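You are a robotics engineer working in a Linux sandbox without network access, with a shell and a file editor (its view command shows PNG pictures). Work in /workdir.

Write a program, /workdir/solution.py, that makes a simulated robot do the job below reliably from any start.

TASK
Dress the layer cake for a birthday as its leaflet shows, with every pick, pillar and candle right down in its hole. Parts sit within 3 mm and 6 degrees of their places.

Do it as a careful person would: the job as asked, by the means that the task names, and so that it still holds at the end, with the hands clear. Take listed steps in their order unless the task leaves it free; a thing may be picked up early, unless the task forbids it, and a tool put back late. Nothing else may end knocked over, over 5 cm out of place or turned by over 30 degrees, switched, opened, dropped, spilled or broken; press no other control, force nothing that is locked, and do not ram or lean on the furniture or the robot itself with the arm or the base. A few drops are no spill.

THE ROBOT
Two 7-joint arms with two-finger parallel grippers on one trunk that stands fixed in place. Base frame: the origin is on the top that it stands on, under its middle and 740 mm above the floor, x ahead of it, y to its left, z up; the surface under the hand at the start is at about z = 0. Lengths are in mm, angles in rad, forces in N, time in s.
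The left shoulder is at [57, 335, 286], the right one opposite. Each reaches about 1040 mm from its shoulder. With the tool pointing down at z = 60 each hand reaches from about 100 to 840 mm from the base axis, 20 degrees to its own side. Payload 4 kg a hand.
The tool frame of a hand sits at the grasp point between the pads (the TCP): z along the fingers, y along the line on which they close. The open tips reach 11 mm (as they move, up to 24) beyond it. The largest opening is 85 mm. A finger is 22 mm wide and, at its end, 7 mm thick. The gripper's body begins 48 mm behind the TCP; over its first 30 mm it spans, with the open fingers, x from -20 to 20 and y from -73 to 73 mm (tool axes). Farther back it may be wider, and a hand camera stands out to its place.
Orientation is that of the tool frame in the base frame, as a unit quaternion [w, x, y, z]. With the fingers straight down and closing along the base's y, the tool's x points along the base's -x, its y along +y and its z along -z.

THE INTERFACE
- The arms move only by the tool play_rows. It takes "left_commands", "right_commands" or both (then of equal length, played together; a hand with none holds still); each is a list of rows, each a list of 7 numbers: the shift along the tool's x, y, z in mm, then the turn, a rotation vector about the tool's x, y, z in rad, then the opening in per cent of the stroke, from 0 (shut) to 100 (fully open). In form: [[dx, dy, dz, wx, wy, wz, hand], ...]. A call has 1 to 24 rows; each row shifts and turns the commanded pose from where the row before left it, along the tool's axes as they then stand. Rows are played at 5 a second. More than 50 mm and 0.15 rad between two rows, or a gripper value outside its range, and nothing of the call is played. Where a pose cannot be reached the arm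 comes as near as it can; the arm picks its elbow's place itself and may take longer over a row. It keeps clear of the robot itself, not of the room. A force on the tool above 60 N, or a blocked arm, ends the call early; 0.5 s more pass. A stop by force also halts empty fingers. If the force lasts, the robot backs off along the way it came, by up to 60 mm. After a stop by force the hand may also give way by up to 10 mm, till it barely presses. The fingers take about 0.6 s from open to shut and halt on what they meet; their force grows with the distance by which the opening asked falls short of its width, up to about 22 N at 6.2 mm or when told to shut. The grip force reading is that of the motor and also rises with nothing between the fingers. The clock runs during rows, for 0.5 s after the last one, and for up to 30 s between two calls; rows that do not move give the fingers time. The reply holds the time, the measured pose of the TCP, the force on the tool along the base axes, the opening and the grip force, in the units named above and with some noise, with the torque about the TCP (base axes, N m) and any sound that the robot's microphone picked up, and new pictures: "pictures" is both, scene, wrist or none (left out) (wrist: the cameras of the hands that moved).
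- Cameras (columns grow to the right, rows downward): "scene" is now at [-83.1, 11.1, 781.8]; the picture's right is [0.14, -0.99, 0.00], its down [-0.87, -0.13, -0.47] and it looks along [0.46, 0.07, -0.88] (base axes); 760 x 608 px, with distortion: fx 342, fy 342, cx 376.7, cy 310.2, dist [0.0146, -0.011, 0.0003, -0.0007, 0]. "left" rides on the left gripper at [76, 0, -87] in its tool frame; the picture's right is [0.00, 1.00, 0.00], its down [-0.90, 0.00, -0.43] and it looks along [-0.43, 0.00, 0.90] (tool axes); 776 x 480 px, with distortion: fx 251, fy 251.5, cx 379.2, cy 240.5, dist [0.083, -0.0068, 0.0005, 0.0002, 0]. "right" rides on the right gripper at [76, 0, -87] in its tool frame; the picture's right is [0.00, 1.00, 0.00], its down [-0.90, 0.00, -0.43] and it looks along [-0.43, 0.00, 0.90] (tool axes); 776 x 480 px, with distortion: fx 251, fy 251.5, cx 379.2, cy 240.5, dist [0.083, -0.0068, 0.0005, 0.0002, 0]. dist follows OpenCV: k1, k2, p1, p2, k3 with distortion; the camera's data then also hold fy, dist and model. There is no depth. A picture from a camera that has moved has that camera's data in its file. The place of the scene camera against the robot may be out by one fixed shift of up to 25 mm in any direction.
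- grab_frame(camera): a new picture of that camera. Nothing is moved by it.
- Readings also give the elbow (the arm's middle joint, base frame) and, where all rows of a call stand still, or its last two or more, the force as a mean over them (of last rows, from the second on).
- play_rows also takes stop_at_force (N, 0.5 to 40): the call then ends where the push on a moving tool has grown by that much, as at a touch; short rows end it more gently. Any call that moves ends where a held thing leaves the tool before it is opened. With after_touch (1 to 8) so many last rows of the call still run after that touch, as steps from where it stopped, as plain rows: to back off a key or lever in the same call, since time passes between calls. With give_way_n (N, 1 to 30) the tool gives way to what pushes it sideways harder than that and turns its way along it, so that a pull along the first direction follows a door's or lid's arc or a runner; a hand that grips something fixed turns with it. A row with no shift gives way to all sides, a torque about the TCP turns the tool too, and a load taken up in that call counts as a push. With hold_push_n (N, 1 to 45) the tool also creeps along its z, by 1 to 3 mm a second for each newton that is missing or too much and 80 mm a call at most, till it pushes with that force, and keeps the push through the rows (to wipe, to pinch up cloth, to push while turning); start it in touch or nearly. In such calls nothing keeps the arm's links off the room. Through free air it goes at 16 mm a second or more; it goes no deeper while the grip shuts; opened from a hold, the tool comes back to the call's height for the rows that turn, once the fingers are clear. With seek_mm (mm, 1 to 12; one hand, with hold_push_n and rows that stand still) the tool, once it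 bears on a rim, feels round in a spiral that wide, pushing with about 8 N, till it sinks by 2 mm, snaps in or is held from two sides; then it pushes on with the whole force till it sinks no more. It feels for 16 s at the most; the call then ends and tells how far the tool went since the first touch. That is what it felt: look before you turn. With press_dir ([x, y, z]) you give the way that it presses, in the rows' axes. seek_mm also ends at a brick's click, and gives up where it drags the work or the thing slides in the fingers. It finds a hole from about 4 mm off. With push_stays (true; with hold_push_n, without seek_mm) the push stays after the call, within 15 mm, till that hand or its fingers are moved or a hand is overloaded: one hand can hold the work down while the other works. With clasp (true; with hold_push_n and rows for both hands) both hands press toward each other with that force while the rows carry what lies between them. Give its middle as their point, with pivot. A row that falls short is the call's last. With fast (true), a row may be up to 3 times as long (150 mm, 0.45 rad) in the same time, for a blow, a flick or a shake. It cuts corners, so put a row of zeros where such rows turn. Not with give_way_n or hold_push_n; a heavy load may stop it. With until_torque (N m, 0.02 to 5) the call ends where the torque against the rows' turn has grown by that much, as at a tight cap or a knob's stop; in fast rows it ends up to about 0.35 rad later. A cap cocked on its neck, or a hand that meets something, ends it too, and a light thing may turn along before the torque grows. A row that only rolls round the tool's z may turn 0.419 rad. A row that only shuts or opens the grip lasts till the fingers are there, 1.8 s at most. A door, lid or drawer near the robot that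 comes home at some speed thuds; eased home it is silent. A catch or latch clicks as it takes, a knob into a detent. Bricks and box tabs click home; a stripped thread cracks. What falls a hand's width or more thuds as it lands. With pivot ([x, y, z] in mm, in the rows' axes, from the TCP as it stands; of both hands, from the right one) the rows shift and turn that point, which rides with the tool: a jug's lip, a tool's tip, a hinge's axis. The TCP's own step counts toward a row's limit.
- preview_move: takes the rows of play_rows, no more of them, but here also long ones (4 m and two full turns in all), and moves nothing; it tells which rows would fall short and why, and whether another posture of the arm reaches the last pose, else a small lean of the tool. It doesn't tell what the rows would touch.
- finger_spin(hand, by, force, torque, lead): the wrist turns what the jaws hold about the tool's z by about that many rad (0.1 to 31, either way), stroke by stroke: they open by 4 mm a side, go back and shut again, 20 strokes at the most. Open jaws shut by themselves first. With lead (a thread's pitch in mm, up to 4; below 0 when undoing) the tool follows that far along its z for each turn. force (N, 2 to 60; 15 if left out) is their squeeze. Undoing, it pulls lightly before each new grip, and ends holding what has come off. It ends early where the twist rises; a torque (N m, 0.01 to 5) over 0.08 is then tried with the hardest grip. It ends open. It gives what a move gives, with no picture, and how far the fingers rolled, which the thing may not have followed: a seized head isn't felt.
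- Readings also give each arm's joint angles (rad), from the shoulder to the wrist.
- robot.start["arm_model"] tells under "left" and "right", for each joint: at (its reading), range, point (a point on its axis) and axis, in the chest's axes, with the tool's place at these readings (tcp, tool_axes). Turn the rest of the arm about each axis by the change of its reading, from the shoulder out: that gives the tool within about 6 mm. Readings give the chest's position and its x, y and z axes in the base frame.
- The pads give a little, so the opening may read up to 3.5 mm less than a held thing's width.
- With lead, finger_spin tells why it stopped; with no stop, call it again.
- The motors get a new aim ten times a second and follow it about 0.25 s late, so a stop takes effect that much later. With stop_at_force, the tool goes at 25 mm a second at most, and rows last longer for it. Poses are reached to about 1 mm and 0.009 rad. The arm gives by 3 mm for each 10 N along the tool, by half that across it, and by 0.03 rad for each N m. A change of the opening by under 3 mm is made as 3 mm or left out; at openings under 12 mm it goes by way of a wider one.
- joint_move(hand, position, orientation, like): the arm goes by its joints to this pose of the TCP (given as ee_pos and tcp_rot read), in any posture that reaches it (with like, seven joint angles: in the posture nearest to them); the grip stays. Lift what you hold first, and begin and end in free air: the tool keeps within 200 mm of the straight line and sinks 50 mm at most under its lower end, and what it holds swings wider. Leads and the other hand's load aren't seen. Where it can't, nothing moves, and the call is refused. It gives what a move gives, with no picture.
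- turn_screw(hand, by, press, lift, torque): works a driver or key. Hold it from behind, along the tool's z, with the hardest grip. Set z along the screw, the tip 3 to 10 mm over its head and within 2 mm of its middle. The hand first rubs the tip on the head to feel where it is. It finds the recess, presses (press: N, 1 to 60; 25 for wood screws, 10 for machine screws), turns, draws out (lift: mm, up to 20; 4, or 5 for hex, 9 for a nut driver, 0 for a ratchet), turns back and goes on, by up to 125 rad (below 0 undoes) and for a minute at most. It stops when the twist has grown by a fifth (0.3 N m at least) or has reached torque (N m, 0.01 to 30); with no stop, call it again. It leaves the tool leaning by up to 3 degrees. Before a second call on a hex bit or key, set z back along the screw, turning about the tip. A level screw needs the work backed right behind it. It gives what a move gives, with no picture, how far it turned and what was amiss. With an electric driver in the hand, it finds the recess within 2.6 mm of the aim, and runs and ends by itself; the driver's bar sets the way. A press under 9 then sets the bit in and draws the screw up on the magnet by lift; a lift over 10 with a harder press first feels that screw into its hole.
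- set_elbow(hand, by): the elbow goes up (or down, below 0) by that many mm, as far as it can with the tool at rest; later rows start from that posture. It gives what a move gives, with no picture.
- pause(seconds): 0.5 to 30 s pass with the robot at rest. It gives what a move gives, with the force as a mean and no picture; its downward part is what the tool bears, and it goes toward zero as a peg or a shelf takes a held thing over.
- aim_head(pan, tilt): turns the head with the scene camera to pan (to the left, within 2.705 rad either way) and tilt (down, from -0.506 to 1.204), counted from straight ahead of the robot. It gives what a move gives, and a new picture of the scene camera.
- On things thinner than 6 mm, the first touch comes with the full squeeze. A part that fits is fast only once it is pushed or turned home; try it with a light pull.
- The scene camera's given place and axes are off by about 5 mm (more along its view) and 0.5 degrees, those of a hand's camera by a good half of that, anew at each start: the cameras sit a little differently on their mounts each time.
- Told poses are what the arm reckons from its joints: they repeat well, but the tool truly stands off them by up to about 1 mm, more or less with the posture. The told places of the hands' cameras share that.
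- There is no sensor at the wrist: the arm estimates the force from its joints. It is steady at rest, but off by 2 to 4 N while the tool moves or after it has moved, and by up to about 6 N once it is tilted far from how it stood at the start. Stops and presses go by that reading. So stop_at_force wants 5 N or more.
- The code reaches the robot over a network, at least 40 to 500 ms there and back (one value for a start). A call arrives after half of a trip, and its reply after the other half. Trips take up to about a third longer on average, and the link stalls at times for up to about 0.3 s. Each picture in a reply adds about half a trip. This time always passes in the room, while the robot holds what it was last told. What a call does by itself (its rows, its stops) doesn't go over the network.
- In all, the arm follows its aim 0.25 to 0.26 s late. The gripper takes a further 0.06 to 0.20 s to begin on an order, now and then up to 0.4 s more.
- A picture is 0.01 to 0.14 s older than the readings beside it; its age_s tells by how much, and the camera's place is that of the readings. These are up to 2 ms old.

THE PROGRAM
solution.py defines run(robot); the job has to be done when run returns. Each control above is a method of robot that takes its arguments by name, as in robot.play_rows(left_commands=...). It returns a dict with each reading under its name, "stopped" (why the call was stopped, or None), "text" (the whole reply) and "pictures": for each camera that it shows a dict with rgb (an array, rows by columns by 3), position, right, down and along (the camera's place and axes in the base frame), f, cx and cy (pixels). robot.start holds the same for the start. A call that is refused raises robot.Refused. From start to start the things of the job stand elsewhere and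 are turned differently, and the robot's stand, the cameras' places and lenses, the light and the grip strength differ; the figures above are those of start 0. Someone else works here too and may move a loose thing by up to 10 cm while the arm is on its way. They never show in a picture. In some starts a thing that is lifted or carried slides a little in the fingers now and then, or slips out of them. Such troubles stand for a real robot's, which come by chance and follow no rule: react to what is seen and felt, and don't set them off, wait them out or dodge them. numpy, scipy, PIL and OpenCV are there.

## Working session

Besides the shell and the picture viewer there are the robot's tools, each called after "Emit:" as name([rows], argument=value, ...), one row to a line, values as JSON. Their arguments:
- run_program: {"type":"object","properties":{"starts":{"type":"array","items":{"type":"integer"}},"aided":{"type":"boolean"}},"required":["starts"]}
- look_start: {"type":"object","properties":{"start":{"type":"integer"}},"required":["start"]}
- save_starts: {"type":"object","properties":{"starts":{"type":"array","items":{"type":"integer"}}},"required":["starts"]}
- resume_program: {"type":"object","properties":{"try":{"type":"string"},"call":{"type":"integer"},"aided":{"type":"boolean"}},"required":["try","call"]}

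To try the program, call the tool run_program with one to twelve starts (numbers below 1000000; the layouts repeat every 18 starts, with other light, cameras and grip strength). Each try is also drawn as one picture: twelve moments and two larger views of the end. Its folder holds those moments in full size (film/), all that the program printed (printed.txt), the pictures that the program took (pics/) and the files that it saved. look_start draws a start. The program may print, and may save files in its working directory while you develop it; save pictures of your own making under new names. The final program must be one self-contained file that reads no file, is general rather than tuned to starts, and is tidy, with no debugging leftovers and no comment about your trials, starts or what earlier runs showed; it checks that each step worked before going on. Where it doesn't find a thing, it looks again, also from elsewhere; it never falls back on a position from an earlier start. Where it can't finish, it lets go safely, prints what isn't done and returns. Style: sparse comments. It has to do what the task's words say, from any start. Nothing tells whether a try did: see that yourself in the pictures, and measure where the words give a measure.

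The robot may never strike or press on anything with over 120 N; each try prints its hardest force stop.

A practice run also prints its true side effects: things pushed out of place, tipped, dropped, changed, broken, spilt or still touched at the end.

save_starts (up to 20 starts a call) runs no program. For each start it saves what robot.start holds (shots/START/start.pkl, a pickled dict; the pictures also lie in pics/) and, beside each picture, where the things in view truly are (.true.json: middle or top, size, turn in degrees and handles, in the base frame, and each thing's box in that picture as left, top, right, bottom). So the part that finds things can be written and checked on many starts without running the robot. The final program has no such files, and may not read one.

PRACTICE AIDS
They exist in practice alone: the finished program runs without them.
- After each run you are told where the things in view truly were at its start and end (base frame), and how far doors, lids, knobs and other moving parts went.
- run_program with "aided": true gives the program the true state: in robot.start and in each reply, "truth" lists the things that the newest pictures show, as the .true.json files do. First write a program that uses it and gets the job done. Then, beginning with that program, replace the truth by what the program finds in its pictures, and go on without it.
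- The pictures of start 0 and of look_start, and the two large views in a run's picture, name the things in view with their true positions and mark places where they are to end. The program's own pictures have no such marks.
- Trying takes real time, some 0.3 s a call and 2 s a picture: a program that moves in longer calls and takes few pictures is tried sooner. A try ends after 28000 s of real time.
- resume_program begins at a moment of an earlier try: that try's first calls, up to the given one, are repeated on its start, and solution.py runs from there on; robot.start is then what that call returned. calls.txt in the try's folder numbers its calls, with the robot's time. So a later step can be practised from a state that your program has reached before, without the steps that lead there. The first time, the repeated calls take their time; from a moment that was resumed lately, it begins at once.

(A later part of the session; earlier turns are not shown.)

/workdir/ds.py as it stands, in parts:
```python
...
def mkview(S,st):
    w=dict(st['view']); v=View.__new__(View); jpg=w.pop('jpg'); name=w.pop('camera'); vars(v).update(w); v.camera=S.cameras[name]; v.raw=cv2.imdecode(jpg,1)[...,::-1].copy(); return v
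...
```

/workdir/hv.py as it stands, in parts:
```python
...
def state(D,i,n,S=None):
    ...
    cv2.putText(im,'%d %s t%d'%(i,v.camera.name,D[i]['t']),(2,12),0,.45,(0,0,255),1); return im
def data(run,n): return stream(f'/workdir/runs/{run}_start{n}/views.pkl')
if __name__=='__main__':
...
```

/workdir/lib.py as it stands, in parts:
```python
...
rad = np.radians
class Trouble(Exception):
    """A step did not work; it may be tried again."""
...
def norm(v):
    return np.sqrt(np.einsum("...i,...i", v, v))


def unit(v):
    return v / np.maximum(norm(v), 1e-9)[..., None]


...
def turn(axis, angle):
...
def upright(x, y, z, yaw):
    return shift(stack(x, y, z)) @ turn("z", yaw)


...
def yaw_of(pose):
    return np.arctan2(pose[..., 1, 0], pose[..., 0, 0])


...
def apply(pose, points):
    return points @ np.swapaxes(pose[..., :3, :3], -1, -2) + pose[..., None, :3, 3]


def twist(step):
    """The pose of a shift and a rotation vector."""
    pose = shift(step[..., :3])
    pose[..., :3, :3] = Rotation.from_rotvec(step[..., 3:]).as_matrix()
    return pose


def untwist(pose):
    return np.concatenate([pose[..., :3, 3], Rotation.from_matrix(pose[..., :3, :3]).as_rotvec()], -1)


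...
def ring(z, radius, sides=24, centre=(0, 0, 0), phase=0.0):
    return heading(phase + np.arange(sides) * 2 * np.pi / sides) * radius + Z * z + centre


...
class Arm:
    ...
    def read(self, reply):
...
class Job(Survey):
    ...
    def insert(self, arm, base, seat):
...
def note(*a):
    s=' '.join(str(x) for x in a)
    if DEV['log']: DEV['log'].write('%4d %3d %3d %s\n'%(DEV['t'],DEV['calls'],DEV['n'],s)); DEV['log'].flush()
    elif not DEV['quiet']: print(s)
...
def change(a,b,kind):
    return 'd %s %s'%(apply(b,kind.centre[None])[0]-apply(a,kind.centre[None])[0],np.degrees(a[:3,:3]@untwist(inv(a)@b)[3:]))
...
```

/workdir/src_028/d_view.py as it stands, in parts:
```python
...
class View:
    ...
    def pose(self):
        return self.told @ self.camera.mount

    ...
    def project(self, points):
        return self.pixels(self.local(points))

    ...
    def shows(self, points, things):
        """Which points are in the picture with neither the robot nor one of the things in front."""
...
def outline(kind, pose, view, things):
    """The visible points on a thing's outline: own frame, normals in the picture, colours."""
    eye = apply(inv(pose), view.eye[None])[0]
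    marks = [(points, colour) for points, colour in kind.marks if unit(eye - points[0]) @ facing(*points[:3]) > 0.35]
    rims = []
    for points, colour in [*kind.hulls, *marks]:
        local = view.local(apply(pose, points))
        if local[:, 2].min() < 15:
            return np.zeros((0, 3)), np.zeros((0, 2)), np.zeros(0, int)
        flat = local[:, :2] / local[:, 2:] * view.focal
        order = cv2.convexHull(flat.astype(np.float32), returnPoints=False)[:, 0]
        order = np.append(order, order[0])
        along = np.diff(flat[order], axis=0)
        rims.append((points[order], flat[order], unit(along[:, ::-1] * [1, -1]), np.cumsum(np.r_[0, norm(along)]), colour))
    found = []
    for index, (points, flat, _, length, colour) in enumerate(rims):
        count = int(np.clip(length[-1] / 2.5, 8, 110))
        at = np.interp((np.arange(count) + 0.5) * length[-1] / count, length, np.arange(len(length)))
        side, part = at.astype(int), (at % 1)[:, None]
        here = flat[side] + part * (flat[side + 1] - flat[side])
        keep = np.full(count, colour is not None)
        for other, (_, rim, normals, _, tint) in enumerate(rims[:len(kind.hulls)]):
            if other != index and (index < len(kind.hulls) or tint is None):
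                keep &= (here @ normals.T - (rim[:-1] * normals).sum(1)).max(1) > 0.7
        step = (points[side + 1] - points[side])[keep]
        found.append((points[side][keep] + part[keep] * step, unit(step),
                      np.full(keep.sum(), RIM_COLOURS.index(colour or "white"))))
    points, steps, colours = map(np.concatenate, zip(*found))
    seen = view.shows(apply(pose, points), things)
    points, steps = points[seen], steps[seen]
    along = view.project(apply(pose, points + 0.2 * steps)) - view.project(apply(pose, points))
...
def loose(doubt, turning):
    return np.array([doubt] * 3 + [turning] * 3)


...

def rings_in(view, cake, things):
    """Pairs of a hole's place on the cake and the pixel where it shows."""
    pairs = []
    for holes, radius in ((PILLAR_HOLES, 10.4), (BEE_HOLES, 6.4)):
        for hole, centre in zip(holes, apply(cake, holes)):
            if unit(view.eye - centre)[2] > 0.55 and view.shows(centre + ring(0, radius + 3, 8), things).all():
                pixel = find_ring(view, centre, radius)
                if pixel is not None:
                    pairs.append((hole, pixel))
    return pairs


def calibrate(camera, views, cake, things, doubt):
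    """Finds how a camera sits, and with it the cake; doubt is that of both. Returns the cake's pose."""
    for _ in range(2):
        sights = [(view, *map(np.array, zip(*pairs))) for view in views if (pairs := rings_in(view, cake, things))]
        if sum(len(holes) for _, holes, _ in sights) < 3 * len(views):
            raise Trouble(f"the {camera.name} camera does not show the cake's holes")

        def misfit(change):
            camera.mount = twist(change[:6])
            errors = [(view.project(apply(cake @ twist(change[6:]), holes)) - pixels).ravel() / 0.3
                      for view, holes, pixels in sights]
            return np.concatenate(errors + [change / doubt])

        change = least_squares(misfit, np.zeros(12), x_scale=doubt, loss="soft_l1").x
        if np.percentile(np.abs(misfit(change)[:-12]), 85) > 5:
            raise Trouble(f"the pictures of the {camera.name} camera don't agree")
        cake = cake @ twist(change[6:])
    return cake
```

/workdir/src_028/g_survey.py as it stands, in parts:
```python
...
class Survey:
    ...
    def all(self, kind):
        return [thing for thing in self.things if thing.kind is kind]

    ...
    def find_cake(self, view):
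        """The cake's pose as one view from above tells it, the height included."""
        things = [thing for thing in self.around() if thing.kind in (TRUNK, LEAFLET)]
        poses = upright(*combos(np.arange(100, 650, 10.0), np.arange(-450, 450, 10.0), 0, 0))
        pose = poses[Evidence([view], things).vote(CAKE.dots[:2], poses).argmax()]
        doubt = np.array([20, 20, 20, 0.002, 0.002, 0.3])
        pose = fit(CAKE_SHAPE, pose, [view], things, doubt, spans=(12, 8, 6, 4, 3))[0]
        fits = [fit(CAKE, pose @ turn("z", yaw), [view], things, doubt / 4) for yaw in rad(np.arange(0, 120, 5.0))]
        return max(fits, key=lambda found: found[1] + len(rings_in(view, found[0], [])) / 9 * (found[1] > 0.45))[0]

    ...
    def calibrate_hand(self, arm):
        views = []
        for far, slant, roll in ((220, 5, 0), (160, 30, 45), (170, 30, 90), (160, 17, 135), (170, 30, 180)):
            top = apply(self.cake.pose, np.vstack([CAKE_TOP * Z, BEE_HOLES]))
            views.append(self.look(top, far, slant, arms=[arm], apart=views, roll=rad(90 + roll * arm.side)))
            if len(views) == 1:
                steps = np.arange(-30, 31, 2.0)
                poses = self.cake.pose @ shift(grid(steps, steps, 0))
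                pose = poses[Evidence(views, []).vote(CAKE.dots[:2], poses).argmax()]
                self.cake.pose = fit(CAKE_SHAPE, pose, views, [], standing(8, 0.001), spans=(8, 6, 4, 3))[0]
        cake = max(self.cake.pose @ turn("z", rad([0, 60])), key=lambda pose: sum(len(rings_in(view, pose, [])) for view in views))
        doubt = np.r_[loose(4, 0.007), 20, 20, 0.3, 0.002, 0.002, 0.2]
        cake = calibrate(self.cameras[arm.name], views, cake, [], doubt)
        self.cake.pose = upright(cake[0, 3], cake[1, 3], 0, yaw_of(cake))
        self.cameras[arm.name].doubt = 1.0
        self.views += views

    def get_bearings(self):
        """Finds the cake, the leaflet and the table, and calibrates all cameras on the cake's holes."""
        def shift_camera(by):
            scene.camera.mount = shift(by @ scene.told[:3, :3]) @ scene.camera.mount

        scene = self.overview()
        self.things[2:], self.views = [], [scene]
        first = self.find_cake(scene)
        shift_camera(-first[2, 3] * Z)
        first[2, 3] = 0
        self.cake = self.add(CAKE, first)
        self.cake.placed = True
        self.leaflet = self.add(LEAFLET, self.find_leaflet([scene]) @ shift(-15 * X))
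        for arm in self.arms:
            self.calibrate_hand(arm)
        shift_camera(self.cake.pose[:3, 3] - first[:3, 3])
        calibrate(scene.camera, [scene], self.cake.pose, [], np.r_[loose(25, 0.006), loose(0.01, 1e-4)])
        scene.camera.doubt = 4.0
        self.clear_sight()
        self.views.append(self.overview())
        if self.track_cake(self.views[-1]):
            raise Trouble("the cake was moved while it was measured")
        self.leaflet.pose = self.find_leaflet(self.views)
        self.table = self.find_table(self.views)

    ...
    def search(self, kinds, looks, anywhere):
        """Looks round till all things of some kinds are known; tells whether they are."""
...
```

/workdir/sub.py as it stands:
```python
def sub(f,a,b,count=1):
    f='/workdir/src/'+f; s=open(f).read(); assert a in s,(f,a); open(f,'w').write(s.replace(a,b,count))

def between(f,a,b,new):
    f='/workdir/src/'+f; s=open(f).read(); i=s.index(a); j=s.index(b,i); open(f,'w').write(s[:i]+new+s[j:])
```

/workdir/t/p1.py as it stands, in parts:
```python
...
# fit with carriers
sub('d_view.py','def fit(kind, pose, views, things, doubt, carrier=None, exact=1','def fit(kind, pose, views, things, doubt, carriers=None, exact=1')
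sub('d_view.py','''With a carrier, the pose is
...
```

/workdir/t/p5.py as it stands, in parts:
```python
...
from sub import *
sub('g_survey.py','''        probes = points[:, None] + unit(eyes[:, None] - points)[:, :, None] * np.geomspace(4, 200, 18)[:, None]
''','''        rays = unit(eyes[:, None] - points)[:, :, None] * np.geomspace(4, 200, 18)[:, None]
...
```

```bash
cd /workdir && cat > /tmp/e1.py <<'E'
import sys; sys.path.insert(0,'/workdir')
from sub import *
f='/workdir/src/d_view.py'; s=open(f).read()
i=s.index('def calibrate(camera'); j=s.index('    return cake\n',i)+len('    return cake\n')
s=s[:i]+'''def calibrate(views, cake, mount_doubt, cake_doubt):
    """Finds how the cameras of some views sit, and returns the cake's pose. Each view may slip a little."""
    cameras = list(dict.fromkeys(view.camera for view in views))
    for _ in range(2):
        sights = [(view, *map(np.array, zip(*pairs))) for view in views if (pairs := rings_in(view, cake))]
        for camera in cameras:
            if sum(len(holes) for view, holes, _ in sights if view.camera is camera) < 3 * len(views) / len(cameras):
                raise Trouble(f"the {camera.name} camera does not show the cake's holes")
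        doubt = np.concatenate([cake_doubt] + [mount_doubt] * len(cameras) + [loose(0.5, 0.001)] * len(sights))

        def misfit(change):
            steps, errors = twist(change.reshape(-1, 6)), []
            for (view, holes, pixels), slip in zip(sights, steps[-len(sights):]):
                view.camera.mount = steps[1 + cameras.index(view.camera)] @ slip
                errors.append((view.project(apply(cake @ steps[0], holes)) - pixels).ravel() / 0.25)
            return np.concatenate(errors + [change / doubt])

        best = least_squares(misfit, np.zeros(len(doubt)), x_scale=doubt, loss="soft_l1", max_nfev=30)
        moved, *mounts = twist(best.x.reshape(-1, 6))
        for camera, mount in zip(cameras, mounts):
            camera.mount = mount
        note("  calibrated", len(sights), "px %.1f" % np.percentile(np.abs(best.fun[:-len(doubt)]), 85), "slip %.1f" % np.abs(best.fun[-6 * len(sights):]).max(), best.nfev)  #dev
        if np.percentile(np.abs(best.fun[:-len(doubt)]), 85) > 5 or np.abs(best.fun[-6 * len(sights):]).max() > 12:
            raise Trouble("the pictures of the cake don't agree")
        cake = cake @ moved
    return cake
'''+s[j:]
open(f,'w').write(s)
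sub('d_view.py','def rings_in(view, cake, things):','def rings_in(view, cake):')
sub('d_view.py','view.shows(centre + ring(0, radius + 3, 8), things).all()','view.shows(centre + ring(0, radius + 3, 8), []).all()')
sub('g_survey.py','len(rings_in(view, found[0], []))','len(rings_in(view, found[0]))')
between('g_survey.py','        cake = max(self.cake.pose @ turn("z", rad([0, 60]))','    def get_bearings','''        cake = max(self.cake.pose @ turn("z", rad([0, 60])), key=lambda pose: sum(len(rings_in(view, pose)) for view in views))
        self.views += views
        cake = calibrate(self.views[1:], cake, loose(3, 0.005), [20, 20, 0.3, 0.002, 0.002, 0.2])
        self.cake.pose = upright(cake[0, 3], cake[1, 3], 0, yaw_of(cake))
        self.cameras[arm.name].doubt = 1.0

''')
sub('g_survey.py','calibrate(scene.camera, [scene], self.cake.pose, [], np.r_[loose(25, 0.006), loose(0.01, 1e-4)])','calibrate([scene], self.cake.pose, loose(25, 0.006), loose(0.01, 1e-4))')
between('d_view.py','    rims = []\n','        count = int(np.clip(length','''    hulls, marks = ([piece for piece in pieces if view.local(apply(pose, piece[0]))[:, 2].min() > 15]
                    for pieces in (kind.hulls, marks))
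    rims, found = [], [(np.zeros((0, 3)), np.zeros((0, 3)), np.zeros(0, int))]
    for points, colour in hulls + marks:
        local = view.local(apply(pose, points))
        flat = local[:, :2] / local[:, 2:] * view.focal
        order = cv2.convexHull(flat.astype(np.float32), returnPoints=False)[:, 0]
        order = np.append(order, order[0])
        along = np.diff(flat[order], axis=0)
        rims.append((points[order], flat[order], unit(along[:, ::-1] * [1, -1]), np.cumsum(np.r_[0, norm(along)]), colour))
    for index, (points, flat, _, length, colour) in enumerate(rims):
''')
sub('d_view.py','enumerate(rims[:len(kind.hulls)])','enumerate(rims[:len(hulls)])')
sub('d_view.py','(index < len(kind.hulls) or tint is None)','(index < len(hulls) or tint is None)')
E
python /tmp/e1.py && python build.py && sed -n '/^def outline/,/^def find_edges/p' src/d_view.py && cat > t/c5.py <<'E'
"""replay the calibration of recorded runs"""
import sys,glob,re,time; sys.path.insert(0,'/workdir')
from hv import *
np.set_printoptions(precision=1,suppress=True,linewidth=220)
SC=np.array([1,1,1,1e3,1e3,1e3])
def recal(D,n,S=None):
    idx=[i for i in range(3,20) if D[i]['view']['camera']!='scene'][:10]
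    J=state(D,idx[4],n); cake=J.cake.pose; V=[mkview(J,D[i]) for i in idx]
    for k in (5,10):
        if k==10: cake=state(D,idx[9],n).cake.pose
        cake=max(cake@turn('z',rad([0,60])),key=lambda p:sum(len(rings_in(v,p)) for v in V[k-5:k]))
        cake=calibrate(V[:k],cake,loose(3,.005),[20,20,.3,.002,.002,.2])
    return J,cake
if __name__=='__main__':
  for f in sorted(sum([glob.glob('/workdir/runs/'+p) for p in sys.argv[1:]],[])):
    run,n=re.search(r'(\d+)_start(\d+)',f).groups(); n=int(n); D=data(run,n); t0=time.time()
    J,cake=recal(D,n); tr=next(t for st in D if st['truth'] for t in st['truth'] if t['name']=='layer cake')
    print(run,n,'cake-true',cake[:2,3]-tr['centre'][:2],'old',state(D,17,n).cake.pose[:2,3]-tr['centre'][:2],*[untwist(J.cameras[c].mount)*SC for c in('left','right')],'%.1fs'%(time.time()-t0),flush=True)
E
python t/c5.py '027*' '028*' 2>&1 | awk '/calibrated/{printf "%s/%s/%s ", $4,$6,$7; next}{print}'
```

```text
def outline(kind, pose, view, things):
    """The visible points on a thing's outline: own frame, normals in the picture, colours."""
    eye = apply(inv(pose), view.eye[None])[0]
    marks = [(points, colour) for points, colour in kind.marks if unit(eye - points[0]) @ facing(*points[:3]) > 0.35]
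    hulls, marks = ([piece for piece in pieces if view.local(apply(pose, piece[0]))[:, 2].min() > 15]
                    for pieces in (kind.hulls, marks))
    rims, found = [], [(np.zeros((0, 3)), np.zeros((0, 3)), np.zeros(0, int))]
    for points, colour in hulls + marks:
        local = view.local(apply(pose, points))
        flat = local[:, :2] / local[:, 2:] * view.focal
        order = cv2.convexHull(flat.astype(np.float32), returnPoints=False)[:, 0]
        order = np.append(order, order[0])
        along = np.diff(flat[order], axis=0)
        rims.append((points[order], flat[order], unit(along[:, ::-1] * [1, -1]), np.cumsum(np.r_[0, norm(along)]), colour))
    for index, (points, flat, _, length, colour) in enumerate(rims):
        count = int(np.clip(length[-1] / 2.5, 8, 110))
        at = np.interp((np.arange(count) + 0.5) * length[-1] / count, length, np.arange(len(length)))
        side, part = at.astype(int), (at % 1)[:, None]
        here = flat[side] + part * (flat[side + 1] - flat[side])
        keep = np.full(count, colour is not None)
        for other, (_, rim, normals, _, tint) in enumerate(rims[:len(hulls)]):
            if other != index and (index < len(hulls) or tint is None):
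                keep &= (here @ normals.T - (rim[:-1] * normals).sum(1)).max(1) > 0.7
        step = (points[side + 1] - points[side])[keep]
        found.append((points[side][keep] + part[keep] * step, unit(step),
                      np.full(keep.sum(), RIM_COLOURS.index(colour or "white"))))
    points, steps, colours = map(np.concatenate, zip(*found))
    seen = view.shows(apply(pose, points), things)
    points, steps = points[seen], steps[seen]
    along = view.project(apply(pose, points + 0.2 * steps)) - view.project(apply(pose, points))
    return points, unit(along[:, ::-1] * [1, -1]), colours[seen]


def find_edges(view, pixels, normals, colours, span):
0.3/0.6/20 0.2/0.6/20 0.3/0.7/21 0.3/0.6/19 027 114 cake-true [ 0.6 -0.9] old [ 0.1 -0.8] [-1.3  0.3  2.7 -0.3  2.2  1.4] [-2.4  1.5 -1.  -2.7 -2.6  3.6] 5.1s
0.2/0.4/20 0.2/0.4/12 0.2/1.0/19 0.2/0.9/19 027 115 cake-true [-0.2  0.1] old [-0.   0.5] [-0.9  1.9  2.8 -1.8  1.1  0.8] [ 1.7 -1.8  3.  -4.9 -0.3 -5.1] 4.0s
0.3/1.0/24 0.2/0.8/25 0.3/1.3/22 0.3/1.1/24 027 116 cake-true [-0.3  0.1] old [-0.   0.1] [-3.7  0.1 -1.8  0.4 -1.1  0.9] [ 1.5  1.6 -2.1 -2.1  1.7 -2.5] 4.2s
0.3/0.5/20 0.3/0.5/16 0.3/1.1/26 0.3/1.1/22 027 118 cake-true [-0.3  0.3] old [-0.3  0.3] [ 1.1  0.2 -3.8 -2.8  1.9  1.6] [ 2.3  0.   0.9 -3.2 -2.5  2.6] 3.9s
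0.2/0.4/23 0.2/0.4/24 0.3/0.9/23 0.3/0.8/21 027 130 cake-true [-0.1 -0.4] old [ 0.1 -0.6] [-3.3  0.4  0.3 -0.  -0.9  1. ] [-2.2  0.1 -3.9 -4.2  4.3  4. ] 5.2s
0.3/0.4/23 0.2/0.3/18 0.3/2.1/28 0.3/1.9/25 027 131 cake-true [-0.2  0.7] old [-0.5  0.3] [-0.4  2.2  2.1 -1.8  1.3  0. ] [ 3.3 -2.3 -1.4  0.3  1.1  2.7] 4.1s
0.3/0.5/18 0.3/0.4/15 0.3/1.2/21 0.3/1.2/26 028 117 cake-true [ 0.3 -0.2] old [0.6 0.2] [-1.4 -0.3 -1.9 -3.1  1.8  2.6] [ 1.   1.7 -5.3 -0.1  2.3  1.3] 4.6s
0.2/0.7/24 0.3/0.7/17 0.2/1.4/18 0.3/1.4/22 028 119 cake-true [ 0.3 -0.8] old [ 0.5 -1.6] [-0.1 -1.2 -0.6  0.2 -1.3  1.6] [-0.7  0.9 -1.6  0.6 -4.9  1.6] 4.4s
0.2/0.8/23 0.3/0.7/19 0.3/0.9/19 0.3/0.9/18 028 120 cake-true [-0.5  0.7] old [-0.6  0.9] [  2.7  -0.5   1.6  -3.   -4.8 -10.1] [ 0.6  0.1  5.7  3.4  0.3 -2. ] 4.1s
0.2/0.5/16 0.3/0.4/16 0.3/1.4/23 0.3/1.4/19 028 121 cake-true [-0.5 -0.3] old [ 0.1 -0.3] [-1.7  0.  -1.6 -2.5 -0.   0.5] [-2.2 -0.6 -4.6  1.5  2.9 -0.3] 5.5s
0.2/0.5/16 0.3/0.5/22 0.3/0.8/15 0.3/0.7/18 028 123 cake-true [0.2 0.2] old [0.3 0.2] [ 2.3 -0.9  0.7  0.2  1.6  2.4] [ 1.2 -0.  -3.8  0.5 -2.6 -1.9] 3.6s
0.3/1.2/20 0.3/1.1/18 0.4/3.3/28 0.4/3.3/23 028 128 cake-true [-0.3 -0.1] old [0.3 0.6] [ 0.9  0.9  3.1 -5.2 -0.  -1. ] [ 1.2  1.3 -2.2 -1.5 -4.2  5.7] 4.7s
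```

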